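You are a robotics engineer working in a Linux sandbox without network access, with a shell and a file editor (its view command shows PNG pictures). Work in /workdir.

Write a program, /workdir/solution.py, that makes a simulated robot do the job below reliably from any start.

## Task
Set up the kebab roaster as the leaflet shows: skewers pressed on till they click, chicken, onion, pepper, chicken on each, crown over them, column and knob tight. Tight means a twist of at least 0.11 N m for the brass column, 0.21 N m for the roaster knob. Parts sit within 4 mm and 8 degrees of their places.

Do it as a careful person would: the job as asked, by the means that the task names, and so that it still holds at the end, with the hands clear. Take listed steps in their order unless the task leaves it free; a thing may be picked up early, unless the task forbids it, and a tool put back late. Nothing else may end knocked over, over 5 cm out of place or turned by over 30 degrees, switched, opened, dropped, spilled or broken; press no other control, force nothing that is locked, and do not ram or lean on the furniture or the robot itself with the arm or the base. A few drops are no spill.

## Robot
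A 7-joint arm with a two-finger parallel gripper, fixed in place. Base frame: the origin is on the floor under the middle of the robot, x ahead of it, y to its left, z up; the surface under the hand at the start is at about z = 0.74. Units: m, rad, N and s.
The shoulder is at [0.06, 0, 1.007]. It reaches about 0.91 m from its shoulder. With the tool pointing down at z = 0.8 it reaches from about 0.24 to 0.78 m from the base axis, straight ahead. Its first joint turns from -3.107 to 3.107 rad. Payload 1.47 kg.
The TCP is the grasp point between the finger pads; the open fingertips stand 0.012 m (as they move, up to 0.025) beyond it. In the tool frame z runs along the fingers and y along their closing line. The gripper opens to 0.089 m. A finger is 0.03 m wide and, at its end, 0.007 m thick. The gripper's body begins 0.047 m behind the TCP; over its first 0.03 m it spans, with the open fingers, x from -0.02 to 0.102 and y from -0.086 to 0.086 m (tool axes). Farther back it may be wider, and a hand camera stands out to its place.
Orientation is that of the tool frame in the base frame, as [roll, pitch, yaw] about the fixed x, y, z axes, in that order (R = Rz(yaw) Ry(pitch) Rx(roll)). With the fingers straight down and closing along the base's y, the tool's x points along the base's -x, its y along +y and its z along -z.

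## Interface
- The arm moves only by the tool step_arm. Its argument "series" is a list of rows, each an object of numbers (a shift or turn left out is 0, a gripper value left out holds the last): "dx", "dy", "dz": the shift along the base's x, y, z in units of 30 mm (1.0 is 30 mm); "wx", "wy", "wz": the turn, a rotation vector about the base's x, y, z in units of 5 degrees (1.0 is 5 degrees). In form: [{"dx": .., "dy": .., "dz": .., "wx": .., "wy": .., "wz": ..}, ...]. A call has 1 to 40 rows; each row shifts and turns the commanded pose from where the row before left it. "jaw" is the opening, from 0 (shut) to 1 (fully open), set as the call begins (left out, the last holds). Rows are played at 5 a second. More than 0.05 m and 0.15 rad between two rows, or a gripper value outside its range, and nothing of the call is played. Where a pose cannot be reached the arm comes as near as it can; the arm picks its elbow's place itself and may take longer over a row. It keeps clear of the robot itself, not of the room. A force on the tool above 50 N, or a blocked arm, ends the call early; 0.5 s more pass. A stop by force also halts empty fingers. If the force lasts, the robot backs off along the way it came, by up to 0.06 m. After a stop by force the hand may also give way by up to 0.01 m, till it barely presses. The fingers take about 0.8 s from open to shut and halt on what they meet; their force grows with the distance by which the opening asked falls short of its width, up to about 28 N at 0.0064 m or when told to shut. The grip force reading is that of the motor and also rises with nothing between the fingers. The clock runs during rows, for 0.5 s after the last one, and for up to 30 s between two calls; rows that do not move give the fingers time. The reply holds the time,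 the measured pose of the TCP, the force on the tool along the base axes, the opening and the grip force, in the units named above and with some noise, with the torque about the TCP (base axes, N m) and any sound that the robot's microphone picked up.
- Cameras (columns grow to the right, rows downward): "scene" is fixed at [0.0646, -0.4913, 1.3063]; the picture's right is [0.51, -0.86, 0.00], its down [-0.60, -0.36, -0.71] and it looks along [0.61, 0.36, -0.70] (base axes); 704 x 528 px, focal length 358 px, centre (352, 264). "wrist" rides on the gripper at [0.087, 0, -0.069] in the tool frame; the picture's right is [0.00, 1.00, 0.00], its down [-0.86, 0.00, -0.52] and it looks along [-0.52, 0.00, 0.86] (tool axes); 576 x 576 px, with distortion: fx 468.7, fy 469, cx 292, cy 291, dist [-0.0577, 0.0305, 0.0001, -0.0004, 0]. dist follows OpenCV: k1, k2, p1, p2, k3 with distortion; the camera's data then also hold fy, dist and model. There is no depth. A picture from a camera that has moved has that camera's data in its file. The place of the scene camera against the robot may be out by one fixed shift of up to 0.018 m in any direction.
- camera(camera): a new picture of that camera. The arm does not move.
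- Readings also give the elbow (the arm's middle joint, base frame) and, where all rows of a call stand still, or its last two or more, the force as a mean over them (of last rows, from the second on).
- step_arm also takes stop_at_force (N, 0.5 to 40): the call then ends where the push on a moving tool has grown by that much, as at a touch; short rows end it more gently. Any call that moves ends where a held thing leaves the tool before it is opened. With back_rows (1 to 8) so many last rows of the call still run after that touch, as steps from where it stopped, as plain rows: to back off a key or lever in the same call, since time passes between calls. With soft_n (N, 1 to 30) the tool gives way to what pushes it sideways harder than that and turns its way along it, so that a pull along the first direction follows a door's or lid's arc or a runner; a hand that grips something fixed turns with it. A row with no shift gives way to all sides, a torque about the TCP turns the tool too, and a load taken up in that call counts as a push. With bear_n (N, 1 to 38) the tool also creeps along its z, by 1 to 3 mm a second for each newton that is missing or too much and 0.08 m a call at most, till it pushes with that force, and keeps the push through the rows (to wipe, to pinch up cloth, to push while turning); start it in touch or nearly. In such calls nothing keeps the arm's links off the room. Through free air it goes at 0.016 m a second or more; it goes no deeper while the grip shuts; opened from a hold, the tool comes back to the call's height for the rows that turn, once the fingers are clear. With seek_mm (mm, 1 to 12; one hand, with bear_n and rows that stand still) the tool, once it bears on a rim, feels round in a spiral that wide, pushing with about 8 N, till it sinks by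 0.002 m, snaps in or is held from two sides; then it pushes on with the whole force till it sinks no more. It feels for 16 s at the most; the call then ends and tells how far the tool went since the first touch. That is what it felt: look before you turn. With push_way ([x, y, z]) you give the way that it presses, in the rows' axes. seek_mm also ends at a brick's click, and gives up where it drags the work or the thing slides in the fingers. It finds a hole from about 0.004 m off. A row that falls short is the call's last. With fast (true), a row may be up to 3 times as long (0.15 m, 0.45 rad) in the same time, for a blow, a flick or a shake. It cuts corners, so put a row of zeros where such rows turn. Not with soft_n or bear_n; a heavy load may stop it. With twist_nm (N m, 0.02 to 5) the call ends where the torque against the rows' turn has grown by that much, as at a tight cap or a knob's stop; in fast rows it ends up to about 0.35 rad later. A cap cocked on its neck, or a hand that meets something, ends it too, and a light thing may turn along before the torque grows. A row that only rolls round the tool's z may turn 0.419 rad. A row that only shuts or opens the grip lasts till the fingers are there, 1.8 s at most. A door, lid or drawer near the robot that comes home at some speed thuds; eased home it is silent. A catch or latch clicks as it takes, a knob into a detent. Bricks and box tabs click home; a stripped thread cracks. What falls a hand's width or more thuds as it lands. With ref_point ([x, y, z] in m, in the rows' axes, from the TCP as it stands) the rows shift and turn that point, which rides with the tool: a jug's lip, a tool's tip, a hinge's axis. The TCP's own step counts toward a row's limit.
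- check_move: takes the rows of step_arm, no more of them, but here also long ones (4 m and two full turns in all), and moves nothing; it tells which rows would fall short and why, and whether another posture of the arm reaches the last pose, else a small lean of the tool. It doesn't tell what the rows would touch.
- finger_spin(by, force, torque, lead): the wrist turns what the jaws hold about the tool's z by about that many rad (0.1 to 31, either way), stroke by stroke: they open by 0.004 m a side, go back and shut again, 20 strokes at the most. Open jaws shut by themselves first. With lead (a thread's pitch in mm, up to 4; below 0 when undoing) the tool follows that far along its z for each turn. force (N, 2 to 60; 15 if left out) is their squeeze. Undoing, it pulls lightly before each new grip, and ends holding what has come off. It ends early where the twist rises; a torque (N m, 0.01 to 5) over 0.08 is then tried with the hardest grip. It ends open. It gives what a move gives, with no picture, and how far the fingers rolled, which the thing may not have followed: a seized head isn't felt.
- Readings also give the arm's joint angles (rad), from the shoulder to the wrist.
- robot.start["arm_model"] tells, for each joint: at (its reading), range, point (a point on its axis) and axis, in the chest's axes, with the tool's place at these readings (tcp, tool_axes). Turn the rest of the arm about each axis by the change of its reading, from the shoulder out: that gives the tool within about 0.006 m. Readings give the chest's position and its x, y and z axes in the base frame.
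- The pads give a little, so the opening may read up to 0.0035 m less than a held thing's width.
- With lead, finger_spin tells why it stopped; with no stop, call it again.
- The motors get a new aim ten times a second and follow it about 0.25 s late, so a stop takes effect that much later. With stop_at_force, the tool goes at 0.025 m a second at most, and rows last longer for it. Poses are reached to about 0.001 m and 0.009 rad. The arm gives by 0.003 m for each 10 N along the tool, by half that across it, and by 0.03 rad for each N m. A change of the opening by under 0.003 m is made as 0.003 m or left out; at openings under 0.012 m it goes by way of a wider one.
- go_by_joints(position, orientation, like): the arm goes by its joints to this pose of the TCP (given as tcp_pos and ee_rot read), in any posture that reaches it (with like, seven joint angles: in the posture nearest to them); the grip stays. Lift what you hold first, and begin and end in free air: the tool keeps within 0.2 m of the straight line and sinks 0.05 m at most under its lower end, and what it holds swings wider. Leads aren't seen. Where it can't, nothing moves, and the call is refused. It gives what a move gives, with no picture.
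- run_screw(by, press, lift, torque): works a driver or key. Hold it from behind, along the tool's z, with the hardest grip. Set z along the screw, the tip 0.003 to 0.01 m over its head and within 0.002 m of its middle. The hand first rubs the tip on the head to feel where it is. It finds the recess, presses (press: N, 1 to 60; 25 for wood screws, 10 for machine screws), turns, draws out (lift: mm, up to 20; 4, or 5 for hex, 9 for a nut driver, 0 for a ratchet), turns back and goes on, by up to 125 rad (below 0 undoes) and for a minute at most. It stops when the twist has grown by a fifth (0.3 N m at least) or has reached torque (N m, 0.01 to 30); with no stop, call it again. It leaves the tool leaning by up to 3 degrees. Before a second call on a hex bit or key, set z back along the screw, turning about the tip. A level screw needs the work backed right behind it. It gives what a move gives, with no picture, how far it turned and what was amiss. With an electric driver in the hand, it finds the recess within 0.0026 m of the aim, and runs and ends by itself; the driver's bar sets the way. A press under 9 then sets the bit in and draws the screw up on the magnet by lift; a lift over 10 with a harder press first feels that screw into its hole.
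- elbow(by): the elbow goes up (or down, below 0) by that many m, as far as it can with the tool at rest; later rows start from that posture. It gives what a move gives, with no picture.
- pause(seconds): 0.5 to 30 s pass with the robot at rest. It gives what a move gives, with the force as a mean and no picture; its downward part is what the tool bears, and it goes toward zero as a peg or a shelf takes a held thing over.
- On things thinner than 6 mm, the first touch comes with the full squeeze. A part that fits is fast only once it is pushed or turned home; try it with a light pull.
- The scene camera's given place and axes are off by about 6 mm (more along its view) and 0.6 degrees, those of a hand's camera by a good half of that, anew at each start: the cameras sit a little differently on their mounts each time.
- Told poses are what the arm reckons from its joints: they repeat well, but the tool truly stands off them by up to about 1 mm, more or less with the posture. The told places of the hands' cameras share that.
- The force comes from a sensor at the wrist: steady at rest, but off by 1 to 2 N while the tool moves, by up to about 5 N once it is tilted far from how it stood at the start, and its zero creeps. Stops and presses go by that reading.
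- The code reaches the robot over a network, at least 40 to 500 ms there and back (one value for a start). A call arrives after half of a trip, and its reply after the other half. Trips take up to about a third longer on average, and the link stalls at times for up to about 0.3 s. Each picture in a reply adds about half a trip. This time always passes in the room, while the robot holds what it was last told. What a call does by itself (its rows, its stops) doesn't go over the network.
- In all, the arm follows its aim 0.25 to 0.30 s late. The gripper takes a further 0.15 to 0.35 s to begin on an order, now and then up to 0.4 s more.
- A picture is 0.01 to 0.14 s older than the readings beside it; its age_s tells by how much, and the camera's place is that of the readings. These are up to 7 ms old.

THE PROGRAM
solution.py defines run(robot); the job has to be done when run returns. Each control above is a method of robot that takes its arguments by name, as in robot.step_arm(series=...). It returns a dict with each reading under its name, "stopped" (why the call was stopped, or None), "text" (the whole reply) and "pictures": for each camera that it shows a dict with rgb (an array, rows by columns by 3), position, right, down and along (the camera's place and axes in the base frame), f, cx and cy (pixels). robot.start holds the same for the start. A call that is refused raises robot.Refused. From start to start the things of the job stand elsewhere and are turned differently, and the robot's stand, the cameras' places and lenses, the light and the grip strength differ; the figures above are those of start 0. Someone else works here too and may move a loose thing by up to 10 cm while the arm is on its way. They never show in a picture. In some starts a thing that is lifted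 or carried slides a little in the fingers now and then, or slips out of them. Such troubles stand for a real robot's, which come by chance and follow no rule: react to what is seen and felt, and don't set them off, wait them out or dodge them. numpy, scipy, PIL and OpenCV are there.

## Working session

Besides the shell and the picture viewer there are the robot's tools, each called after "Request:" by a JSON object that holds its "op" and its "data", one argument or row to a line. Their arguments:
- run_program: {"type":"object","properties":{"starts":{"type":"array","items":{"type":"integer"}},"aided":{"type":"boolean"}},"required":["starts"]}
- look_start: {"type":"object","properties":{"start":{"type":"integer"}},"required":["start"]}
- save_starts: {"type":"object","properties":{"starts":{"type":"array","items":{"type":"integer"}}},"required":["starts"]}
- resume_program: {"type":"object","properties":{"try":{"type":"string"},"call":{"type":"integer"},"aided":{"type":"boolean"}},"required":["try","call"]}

Start 0 reads:
clock: 0.0
tcp_pos: [0.4593, -0.0583, 0.9925]
ee_rot: [3.141, 0.0, -3.14]
ft_force: [0.0, 0.0, 0.0]
wrist_torque: [0.0, 0.0, 0.0]
finger_gap: 0.0887
gripper_force: 0.1
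joint angles: [-1.681, -0.909, 1.133, 2.15, 0.798, 1.515, 2.321]
elbow: [0.131, 0.211, 1.205]
chest position: [-0.0, -0.0002, 1.007]
chest axes: [[1.0, 0.0004, 0.0], [-0.0004, 1.0, 0.0], [0.0, 0.0, 1.0]]
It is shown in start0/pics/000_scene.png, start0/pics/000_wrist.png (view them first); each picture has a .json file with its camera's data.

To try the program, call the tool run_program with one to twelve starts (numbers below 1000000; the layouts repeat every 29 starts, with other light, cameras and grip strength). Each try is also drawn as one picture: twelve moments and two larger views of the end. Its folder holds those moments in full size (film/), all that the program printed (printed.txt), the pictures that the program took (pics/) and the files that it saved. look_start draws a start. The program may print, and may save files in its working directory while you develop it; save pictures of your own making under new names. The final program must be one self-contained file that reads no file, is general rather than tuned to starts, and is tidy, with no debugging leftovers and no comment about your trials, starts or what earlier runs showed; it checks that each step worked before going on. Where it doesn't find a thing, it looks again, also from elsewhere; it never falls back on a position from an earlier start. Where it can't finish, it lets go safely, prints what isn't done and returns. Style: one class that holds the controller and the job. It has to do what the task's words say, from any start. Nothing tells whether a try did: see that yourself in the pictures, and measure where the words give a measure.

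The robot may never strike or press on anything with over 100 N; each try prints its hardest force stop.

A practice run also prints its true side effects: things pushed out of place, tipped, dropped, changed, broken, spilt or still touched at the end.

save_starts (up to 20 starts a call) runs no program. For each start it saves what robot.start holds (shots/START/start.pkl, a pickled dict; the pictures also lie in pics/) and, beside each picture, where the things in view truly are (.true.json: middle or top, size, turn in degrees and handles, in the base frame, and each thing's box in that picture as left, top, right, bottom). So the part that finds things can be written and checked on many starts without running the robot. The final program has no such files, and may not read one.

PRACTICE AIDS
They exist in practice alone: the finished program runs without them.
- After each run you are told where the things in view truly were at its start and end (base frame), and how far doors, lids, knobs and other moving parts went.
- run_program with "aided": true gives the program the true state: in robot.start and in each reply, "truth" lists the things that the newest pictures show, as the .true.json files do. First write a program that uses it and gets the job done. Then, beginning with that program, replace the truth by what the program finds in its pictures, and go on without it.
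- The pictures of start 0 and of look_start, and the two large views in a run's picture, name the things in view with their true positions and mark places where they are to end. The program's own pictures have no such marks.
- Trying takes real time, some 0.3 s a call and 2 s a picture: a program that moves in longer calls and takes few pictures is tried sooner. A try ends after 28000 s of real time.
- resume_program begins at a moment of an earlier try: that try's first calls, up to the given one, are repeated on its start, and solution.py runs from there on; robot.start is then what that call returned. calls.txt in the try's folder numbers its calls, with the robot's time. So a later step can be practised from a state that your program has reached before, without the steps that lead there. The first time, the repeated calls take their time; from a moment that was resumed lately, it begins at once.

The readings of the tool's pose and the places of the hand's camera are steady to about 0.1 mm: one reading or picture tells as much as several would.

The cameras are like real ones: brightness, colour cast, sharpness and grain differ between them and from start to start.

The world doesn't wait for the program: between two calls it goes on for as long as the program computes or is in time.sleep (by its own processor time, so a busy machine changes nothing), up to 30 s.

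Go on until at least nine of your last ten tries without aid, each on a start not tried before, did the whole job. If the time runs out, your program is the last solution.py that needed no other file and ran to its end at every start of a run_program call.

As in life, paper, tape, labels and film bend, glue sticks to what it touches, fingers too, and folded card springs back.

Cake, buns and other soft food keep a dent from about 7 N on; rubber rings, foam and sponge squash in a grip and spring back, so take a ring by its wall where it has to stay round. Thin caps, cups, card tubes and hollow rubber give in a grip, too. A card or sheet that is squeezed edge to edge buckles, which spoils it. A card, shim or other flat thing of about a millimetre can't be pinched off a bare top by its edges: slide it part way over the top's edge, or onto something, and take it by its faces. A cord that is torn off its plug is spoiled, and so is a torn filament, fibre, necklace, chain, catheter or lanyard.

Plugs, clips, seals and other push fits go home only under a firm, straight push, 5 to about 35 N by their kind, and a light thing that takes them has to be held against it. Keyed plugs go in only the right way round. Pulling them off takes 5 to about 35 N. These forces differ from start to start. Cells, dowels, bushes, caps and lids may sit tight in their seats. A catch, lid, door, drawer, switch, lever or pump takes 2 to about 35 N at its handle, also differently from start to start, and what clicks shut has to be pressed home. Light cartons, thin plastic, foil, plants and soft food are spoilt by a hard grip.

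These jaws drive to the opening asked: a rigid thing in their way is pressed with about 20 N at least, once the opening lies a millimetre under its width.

```bash
cd /workdir && ls -laR . | head -50 && cat start0/pics/*.json && python3 -c "import numpy, scipy, cv2, PIL; print(numpy.__version__, scipy.__version__, cv2.__version__, PIL.__version__)"; nproc; free -g
```

```text
.:
total 16
drwxr-xr-x  4 agent agent 4096 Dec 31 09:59 .
drwxr-xr-x 22 root  root  4096 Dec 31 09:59 ..
drwxr-xr-x  2 agent agent 4096 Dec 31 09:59 pics
drwxr-xr-x  3 agent agent 4096 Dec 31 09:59 start0

./pics:
total 8
drwxr-xr-x 2 agent agent 4096 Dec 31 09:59 .
drwxr-xr-x 4 agent agent 4096 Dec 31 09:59 ..

./start0:
total 12
drwxr-xr-x 3 agent agent 4096 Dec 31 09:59 .
drwxr-xr-x 4 agent agent 4096 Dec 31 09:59 ..
drwxr-xr-x 2 agent agent 4096 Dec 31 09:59 pics

./start0/pics:
total 912
drwxr-xr-x 2 agent agent   4096 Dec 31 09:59 .
drwxr-xr-x 3 agent agent   4096 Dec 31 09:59 ..
-rw-r--r-- 1 agent agent    198 Jan  1  1970 000_scene.json
-rw-r--r-- 1 agent agent 538134 Jan  1  1970 000_scene.png
-rw-r--r-- 1 agent agent    274 Jan  1  1970 000_wrist.json
-rw-r--r-- 1 agent agent 375589 Jan  1  1970 000_wrist.png
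{"position": [0.0646, -0.4913, 1.3063], "right": [0.5095, -0.8605, 0.0], "down": [-0.6033, -0.3573, -0.713], "along": [0.6135, 0.3633, -0.7012], "f": 357.8, "cx": 352.0, "cy": 264.0, "age_s": 0.101}{"position": [0.3725, -0.0587, 1.062], "right": [-0.0018, 1.0, 0.0003], "down": [0.8561, 0.0013, 0.5167], "along": [0.5167, 0.0013, -0.8561], "f": 468.7, "cx": 292.0, "cy": 291.0, "fy": 469.0, "dist": [-0.0577, 0.0305, 0.0001, -0.0004, 0], "model": "radial", "age_s": 0.128}2.3.5 1.16.1 4.12.0 12.3.0
2
               total        used        free      shared  buff/cache   available
Mem:               3           0           3           0           0           3
Swap:              0           0           0
```

View /workdir/start0/pics/000_scene.png

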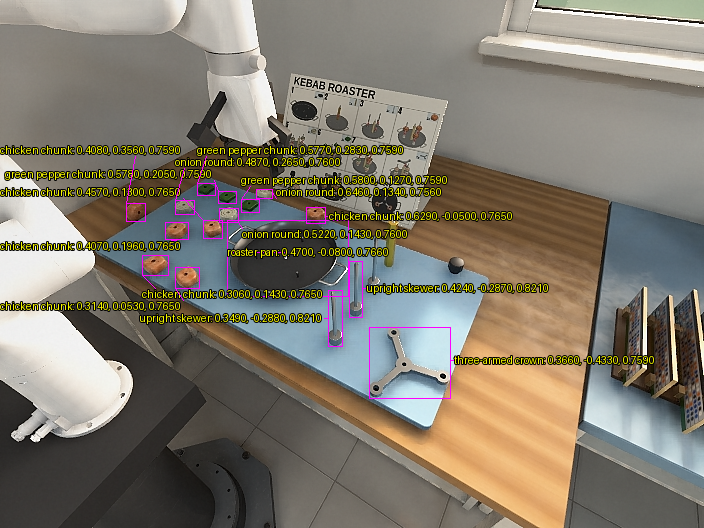

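View /workdir/start0/pics/000_wrist.png

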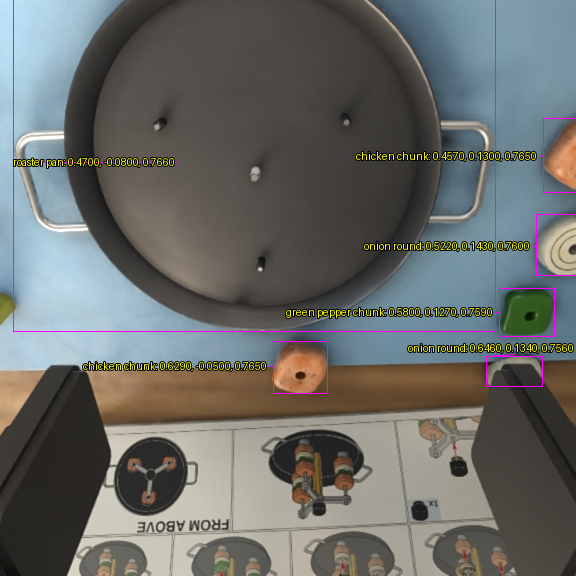

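Request:
{"op": "save_starts", "data": {
  "starts": [0,1,2,3,4,5,6,7,8,9,10,11,12,13,14,15,16,17,18,19]
}}

```text
shots/0: start.pkl, pics/000_scene.true.json, pics/000_wrist.true.json
shots/1: start.pkl, pics/000_scene.true.json, pics/000_wrist.true.json
shots/2: start.pkl, pics/000_scene.true.json, pics/000_wrist.true.json
shots/3: start.pkl, pics/000_scene.true.json, pics/000_wrist.true.json
shots/4: start.pkl, pics/000_scene.true.json, pics/000_wrist.true.json
shots/5: start.pkl, pics/000_scene.true.json, pics/000_wrist.true.json
shots/6: start.pkl, pics/000_scene.true.json, pics/000_wrist.true.json
shots/7: start.pkl, pics/000_scene.true.json, pics/000_wrist.true.json
shots/8: start.pkl, pics/000_scene.true.json, pics/000_wrist.true.json
shots/9: start.pkl, pics/000_scene.true.json, pics/000_wrist.true.json
shots/10: start.pkl, pics/000_scene.true.json, pics/000_wrist.true.json
shots/11: start.pkl, pics/000_scene.true.json, pics/000_wrist.true.json
shots/12: start.pkl, pics/000_scene.true.json, pics/000_wrist.true.json
shots/13: start.pkl, pics/000_scene.true.json, pics/000_wrist.true.json
shots/14: start.pkl, pics/000_scene.true.json, pics/000_wrist.true.json
shots/15: start.pkl, pics/000_scene.true.json, pics/000_wrist.true.json
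shots/16: start.pkl, pics/000_scene.true.json, pics/000_wrist.true.json
shots/17: start.pkl, pics/000_scene.true.json, pics/000_wrist.true.json
shots/18: start.pkl, pics/000_scene.true.json, pics/000_wrist.true.json
shots/19: start.pkl, pics/000_scene.true.json, pics/000_wrist.true.json
```

Request:
{"op": "save_starts", "data": {
  "starts": [20,21,22,23,24,25,26,27,28]
}}

```text
shots/20: start.pkl, pics/000_scene.true.json, pics/000_wrist.true.json
shots/21: start.pkl, pics/000_scene.true.json, pics/000_wrist.true.json
shots/22: start.pkl, pics/000_scene.true.json, pics/000_wrist.true.json
shots/23: start.pkl, pics/000_scene.true.json, pics/000_wrist.true.json
shots/24: start.pkl, pics/000_scene.true.json, pics/000_wrist.true.json
shots/25: start.pkl, pics/000_scene.true.json, pics/000_wrist.true.json
shots/26: start.pkl, pics/000_scene.true.json, pics/000_wrist.true.json
shots/27: start.pkl, pics/000_scene.true.json, pics/000_wrist.true.json
shots/28: start.pkl, pics/000_scene.true.json, pics/000_wrist.true.json
```

```bash
cd /workdir && ls shots/0 shots/0/pics && cat shots/0/pics/000_scene.true.json && echo && cat shots/0/pics/000_wrist.true.json && python3 -c "
import pickle
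d=pickle.load(open('shots/0/start.pkl','rb'))
for k,v in d.items():
    if k=='pictures':
        for c,p in v.items():
            print(c,{a:(b if a!='rgb' else b.shape) for a,b in p.items()})
    else: print(k,':',v)
"
```

```text
shots/0:
pics
start.pkl

shots/0/pics:
000_scene.json
000_scene.png
000_scene.true.json
000_wrist.json
000_wrist.png
000_wrist.true.json
{"time_s": 0.0, "things": [{"name": "roaster pan", "centre": [0.47, -0.08, 0.766], "size": [0.296, 0.226, 0.024], "yaw": -89.0, "tilt": 0, "foot_top_z": [0.754, 0.778], "box": [227, 220, 348, 296]}, {"name": "chicken chunk", "centre": [0.407, 0.196, 0.765], "size": [0.042, 0.038, 0.022], "yaw": 10.0, "tilt": 0, "foot_top_z": [0.754, 0.776], "box": [165, 222, 188, 239]}, {"name": "onion round", "centre": [0.646, 0.134, 0.756], "size": [0.044, 0.042, 0.013], "yaw": -99.0, "tilt": 27, "foot_top_z": [0.739, 0.773], "box": [256, 189, 272, 198]}, {"name": "green pepper chunk", "centre": [0.58, 0.127, 0.759], "size": [0.038, 0.038, 0.011], "yaw": -89.0, "tilt": 0, "foot_top_z": [0.754, 0.765], "box": [241, 199, 259, 212]}, {"name": "chicken chunk", "centre": [0.629, -0.05, 0.765], "size": [0.042, 0.038, 0.022], "yaw": -20.0, "tilt": 0, "foot_top_z": [0.754, 0.776], "box": [306, 207, 325, 223]}, {"name": "chicken chunk", "centre": [0.306, 0.143, 0.765], "size": [0.042, 0.038, 0.022], "yaw": 177.0, "tilt": 0, "foot_top_z": [0.754, 0.776], "box": [142, 255, 168, 275]}, {"name": "onion round", "centre": [0.522, 0.143, 0.76], "size": [0.044, 0.042, 0.013], "yaw": 108.0, "tilt": 0, "foot_top_z": [0.754, 0.767], "box": [219, 208, 238, 222]}, {"name": "green pepper chunk", "centre": [0.578, 0.205, 0.759], "size": [0.038, 0.038, 0.011], "yaw": -89.0, "tilt": 0, "foot_top_z": [0.754, 0.765], "box": [218, 191, 236, 203]}, {"name":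 "chicken chunk", "centre": [0.457, 0.13, 0.765], "size": [0.042, 0.038, 0.022], "yaw": -115.0, "tilt": 0, "foot_top_z": [0.754, 0.776], "box": [203, 220, 222, 238]}, {"name": "chicken chunk", "centre": [0.314, 0.053, 0.765], "size": [0.042, 0.038, 0.022], "yaw": 76.0, "tilt": 0, "foot_top_z": [0.754, 0.776], "box": [175, 267, 199, 288]}, {"name": "onion round", "centre": [0.487, 0.265, 0.76], "size": [0.044, 0.042, 0.013], "yaw": 7.0, "tilt": 0, "foot_top_z": [0.754, 0.767], "box": [175, 200, 194, 214]}, {"name": "green pepper chunk", "centre": [0.577, 0.283, 0.759], "size": [0.038, 0.038, 0.011], "yaw": -89.0, "tilt": 0, "foot_top_z": [0.754, 0.765], "box": [197, 183, 215, 195]}, {"name": "chicken chunk", "centre": [0.408, 0.356, 0.759], "size": [0.042, 0.038, 0.022], "yaw": 19.0, "tilt": 90, "foot_top_z": [0.739, 0.779], "box": [126, 203, 145, 221]}, {"name": "three-armed crown", "centre": [0.366, -0.433, 0.759], "size": [0.135, 0.12, 0.01], "yaw": -169.0, "tilt": 0, "foot_top_z": [0.754, 0.764], "box": [369, 327, 450, 398]}, {"name": "upright skewer", "centre": [0.349, -0.288, 0.821], "size": [0.024, 0.024, 0.135], "yaw": -89.0, "tilt": 0, "foot_top_z": [0.754, 0.889], "box": [328, 290, 342, 346]}, {"name": "upright skewer", "centre": [0.424, -0.287, 0.821], "size": [0.024, 0.024, 0.135], "yaw": -89.0, "tilt": 0, "foot_top_z": [0.754, 0.889], "box": [349, 261, 362, 317]}]}
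{"time_s": 0.0, "things": [{"name": "roaster pan", "centre": [0.47, -0.08, 0.766], "size": [0.296, 0.226, 0.024], "yaw": -89.0, "tilt": 0, "foot_top_z": [0.754, 0.778], "box": [13, -2, 495, 331]}, {"name": "chicken chunk", "centre": [0.407, 0.196, 0.765], "size": [0.042, 0.038, 0.022], "yaw": 10.0, "tilt": 0, "foot_top_z": [0.754, 0.776]}, {"name": "onion round", "centre": [0.646, 0.134, 0.756], "size": [0.044, 0.042, 0.013], "yaw": -99.0, "tilt": 27, "foot_top_z": [0.739, 0.773], "box": [486, 356, 542, 386]}, {"name": "green pepper chunk", "centre": [0.58, 0.127, 0.759], "size": [0.038, 0.038, 0.011], "yaw": -89.0, "tilt": 0, "foot_top_z": [0.754, 0.765], "box": [499, 288, 554, 336]}, {"name": "chicken chunk", "centre": [0.629, -0.05, 0.765], "size": [0.042, 0.038, 0.022], "yaw": -20.0, "tilt": 0, "foot_top_z": [0.754, 0.776], "box": [273, 341, 327, 393]}, {"name": "chicken chunk", "centre": [0.306, 0.143, 0.765], "size": [0.042, 0.038, 0.022], "yaw": 177.0, "tilt": 0, "foot_top_z": [0.754, 0.776]}, {"name": "onion round", "centre": [0.522, 0.143, 0.76], "size": [0.044, 0.042, 0.013], "yaw": 108.0, "tilt": 0, "foot_top_z": [0.754, 0.767], "box": [536, 214, 586, 275]}, {"name": "green pepper chunk", "centre": [0.578, 0.205, 0.759], "size": [0.038, 0.038, 0.011], "yaw": -89.0, "tilt": 0, "foot_top_z": [0.754, 0.765]}, {"name": "chicken chunk", "centre": [0.457, 0.13, 0.765], "size": [0.042, 0.038, 0.022], "yaw": -115.0, "tilt": 0, "foot_top_z": [0.754, 0.776], "box": [543, 118, 586, 192]}, {"name": "chicken chunk", "centre": [0.314, 0.053, 0.765], "size": [0.042, 0.038, 0.022], "yaw": 76.0, "tilt": 0, "foot_top_z": [0.754, 0.776]}, {"name": "onion round", "centre": [0.487, 0.265, 0.76], "size": [0.044, 0.042, 0.013], "yaw": 7.0, "tilt": 0, "foot_top_z": [0.754, 0.767]}, {"name":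 "green pepper chunk", "centre": [0.577, 0.283, 0.759], "size": [0.038, 0.038, 0.011], "yaw": -89.0, "tilt": 0, "foot_top_z": [0.754, 0.765]}, {"name": "chicken chunk", "centre": [0.408, 0.356, 0.759], "size": [0.042, 0.038, 0.022], "yaw": 19.0, "tilt": 90, "foot_top_z": [0.739, 0.779]}, {"name": "three-armed crown", "centre": [0.366, -0.433, 0.759], "size": [0.135, 0.12, 0.01], "yaw": -169.0, "tilt": 0, "foot_top_z": [0.754, 0.764]}, {"name": "upright skewer", "centre": [0.349, -0.288, 0.821], "size": [0.024, 0.024, 0.135], "yaw": -89.0, "tilt": 0, "foot_top_z": [0.754, 0.889]}, {"name": "upright skewer", "centre": [0.424, -0.287, 0.821], "size": [0.024, 0.024, 0.135], "yaw": -89.0, "tilt": 0, "foot_top_z": [0.754, 0.889]}]}stopped : None
text : clock: 0.0
tcp_pos: [0.4593, -0.0583, 0.9925]
ee_rot: [3.141, 0.0, -3.14]
ft_force: [0.0, 0.0, 0.0]
wrist_torque: [0.0, 0.0, 0.0]
finger_gap: 0.0887
gripper_force: 0.1
joint angles: [-1.681, -0.909, 1.133, 2.15, 0.798, 1.515, 2.321]
elbow: [0.131, 0.211, 1.205]
chest position: [-0.0, -0.0002, 1.007]
chest axes: [[1.0, 0.0004, 0.0], [-0.0004, 1.0, 0.0], [0.0, 0.0, 1.0]]
clock : 0.0
tcp_pos : [0.4593, -0.0583, 0.9925]
ee_rot : [3.141, 0.0, -3.14]
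ft_force : [0.0, 0.0, 0.0]
wrist_torque : [0.0, 0.0, 0.0]
finger_gap : 0.0887
gripper_force : 0.1
joint angles : [-1.681, -0.909, 1.133, 2.15, 0.798, 1.515, 2.321]
elbow : [0.131, 0.211, 1.205]
chest position : [-0.0, -0.0002, 1.007]
chest axes : [[1.0, 0.0004, 0.0], [-0.0004, 1.0, 0.0], [0.0, 0.0, 1.0]]
scene {'position': array([ 0.0646, -0.4913,  1.3063]), 'right': array([ 0.5095, -0.8605,  0.    ]), 'down': array([-0.6033, -0.3573, -0.713 ]), 'along': array([ 0.6135,  0.3633, -0.7012]), 'f': 357.8, 'cx': 352.0, 'cy': 264.0, 'age_s': 0.101, 'rgb': (528, 704, 3)}
wrist {'position': array([ 0.3725, -0.0587,  1.062 ]), 'right': array([-1.8e-03,  1.0e+00,  3.0e-04]), 'down': array([0.8561, 0.0013, 0.5167]), 'along': array([ 0.5167,  0.0013, -0.8561]), 'f': 468.7, 'cx': 292.0, 'cy': 291.0, 'fy': 469.0, 'dist': array([-0.0577,  0.0305,  0.0001, -0.0004,  0.    ]), 'model': 'radial', 'age_s': 0.128, 'rgb': (576, 576, 3)}
arm_model : {'at': [-1.68058, -0.90862, 1.13324, 2.14972, 0.79709, 1.51442, 2.32164], 'range': [[-3.05433, 3.05433], [-2.02458, 2.05949], [-3.05433, 3.05433], [-0.05236, 3.15905], [-3.05433, 3.05433], [-1.65806, 3.10669], [-3.05433, 3.05433]], 'point': [[0.06, 0.0, 0.0], [0.06, 0.0, 0.0], [0.0853, 0.2297, 0.1801], [0.1311, 0.2109, 0.1977], [0.4074, -0.003, 0.2323], [0.4074, -0.003, 0.2323], [0.4593, -0.0585, 0.1353]], 'axis': [[0.0, 0.0, 1.0], [0.994, -0.1095, 0.0], [0.0864, 0.784, 0.6148], [0.4822, 0.5071, -0.7144], [0.6825, -0.7287, -0.0566], [0.7298, 0.6836, -0.0003], [-0.0003, -0.0001, -1.0]], 'slides': [False, False, False, False, False, False, False], 'tcp': [0.4593, -0.0585, -0.0145], 'tool_axes': [[-1.0, -0.0018, 0.0003], [-0.0018, 1.0, -0.0001], [-0.0003, -0.0001, -1.0]]}
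```

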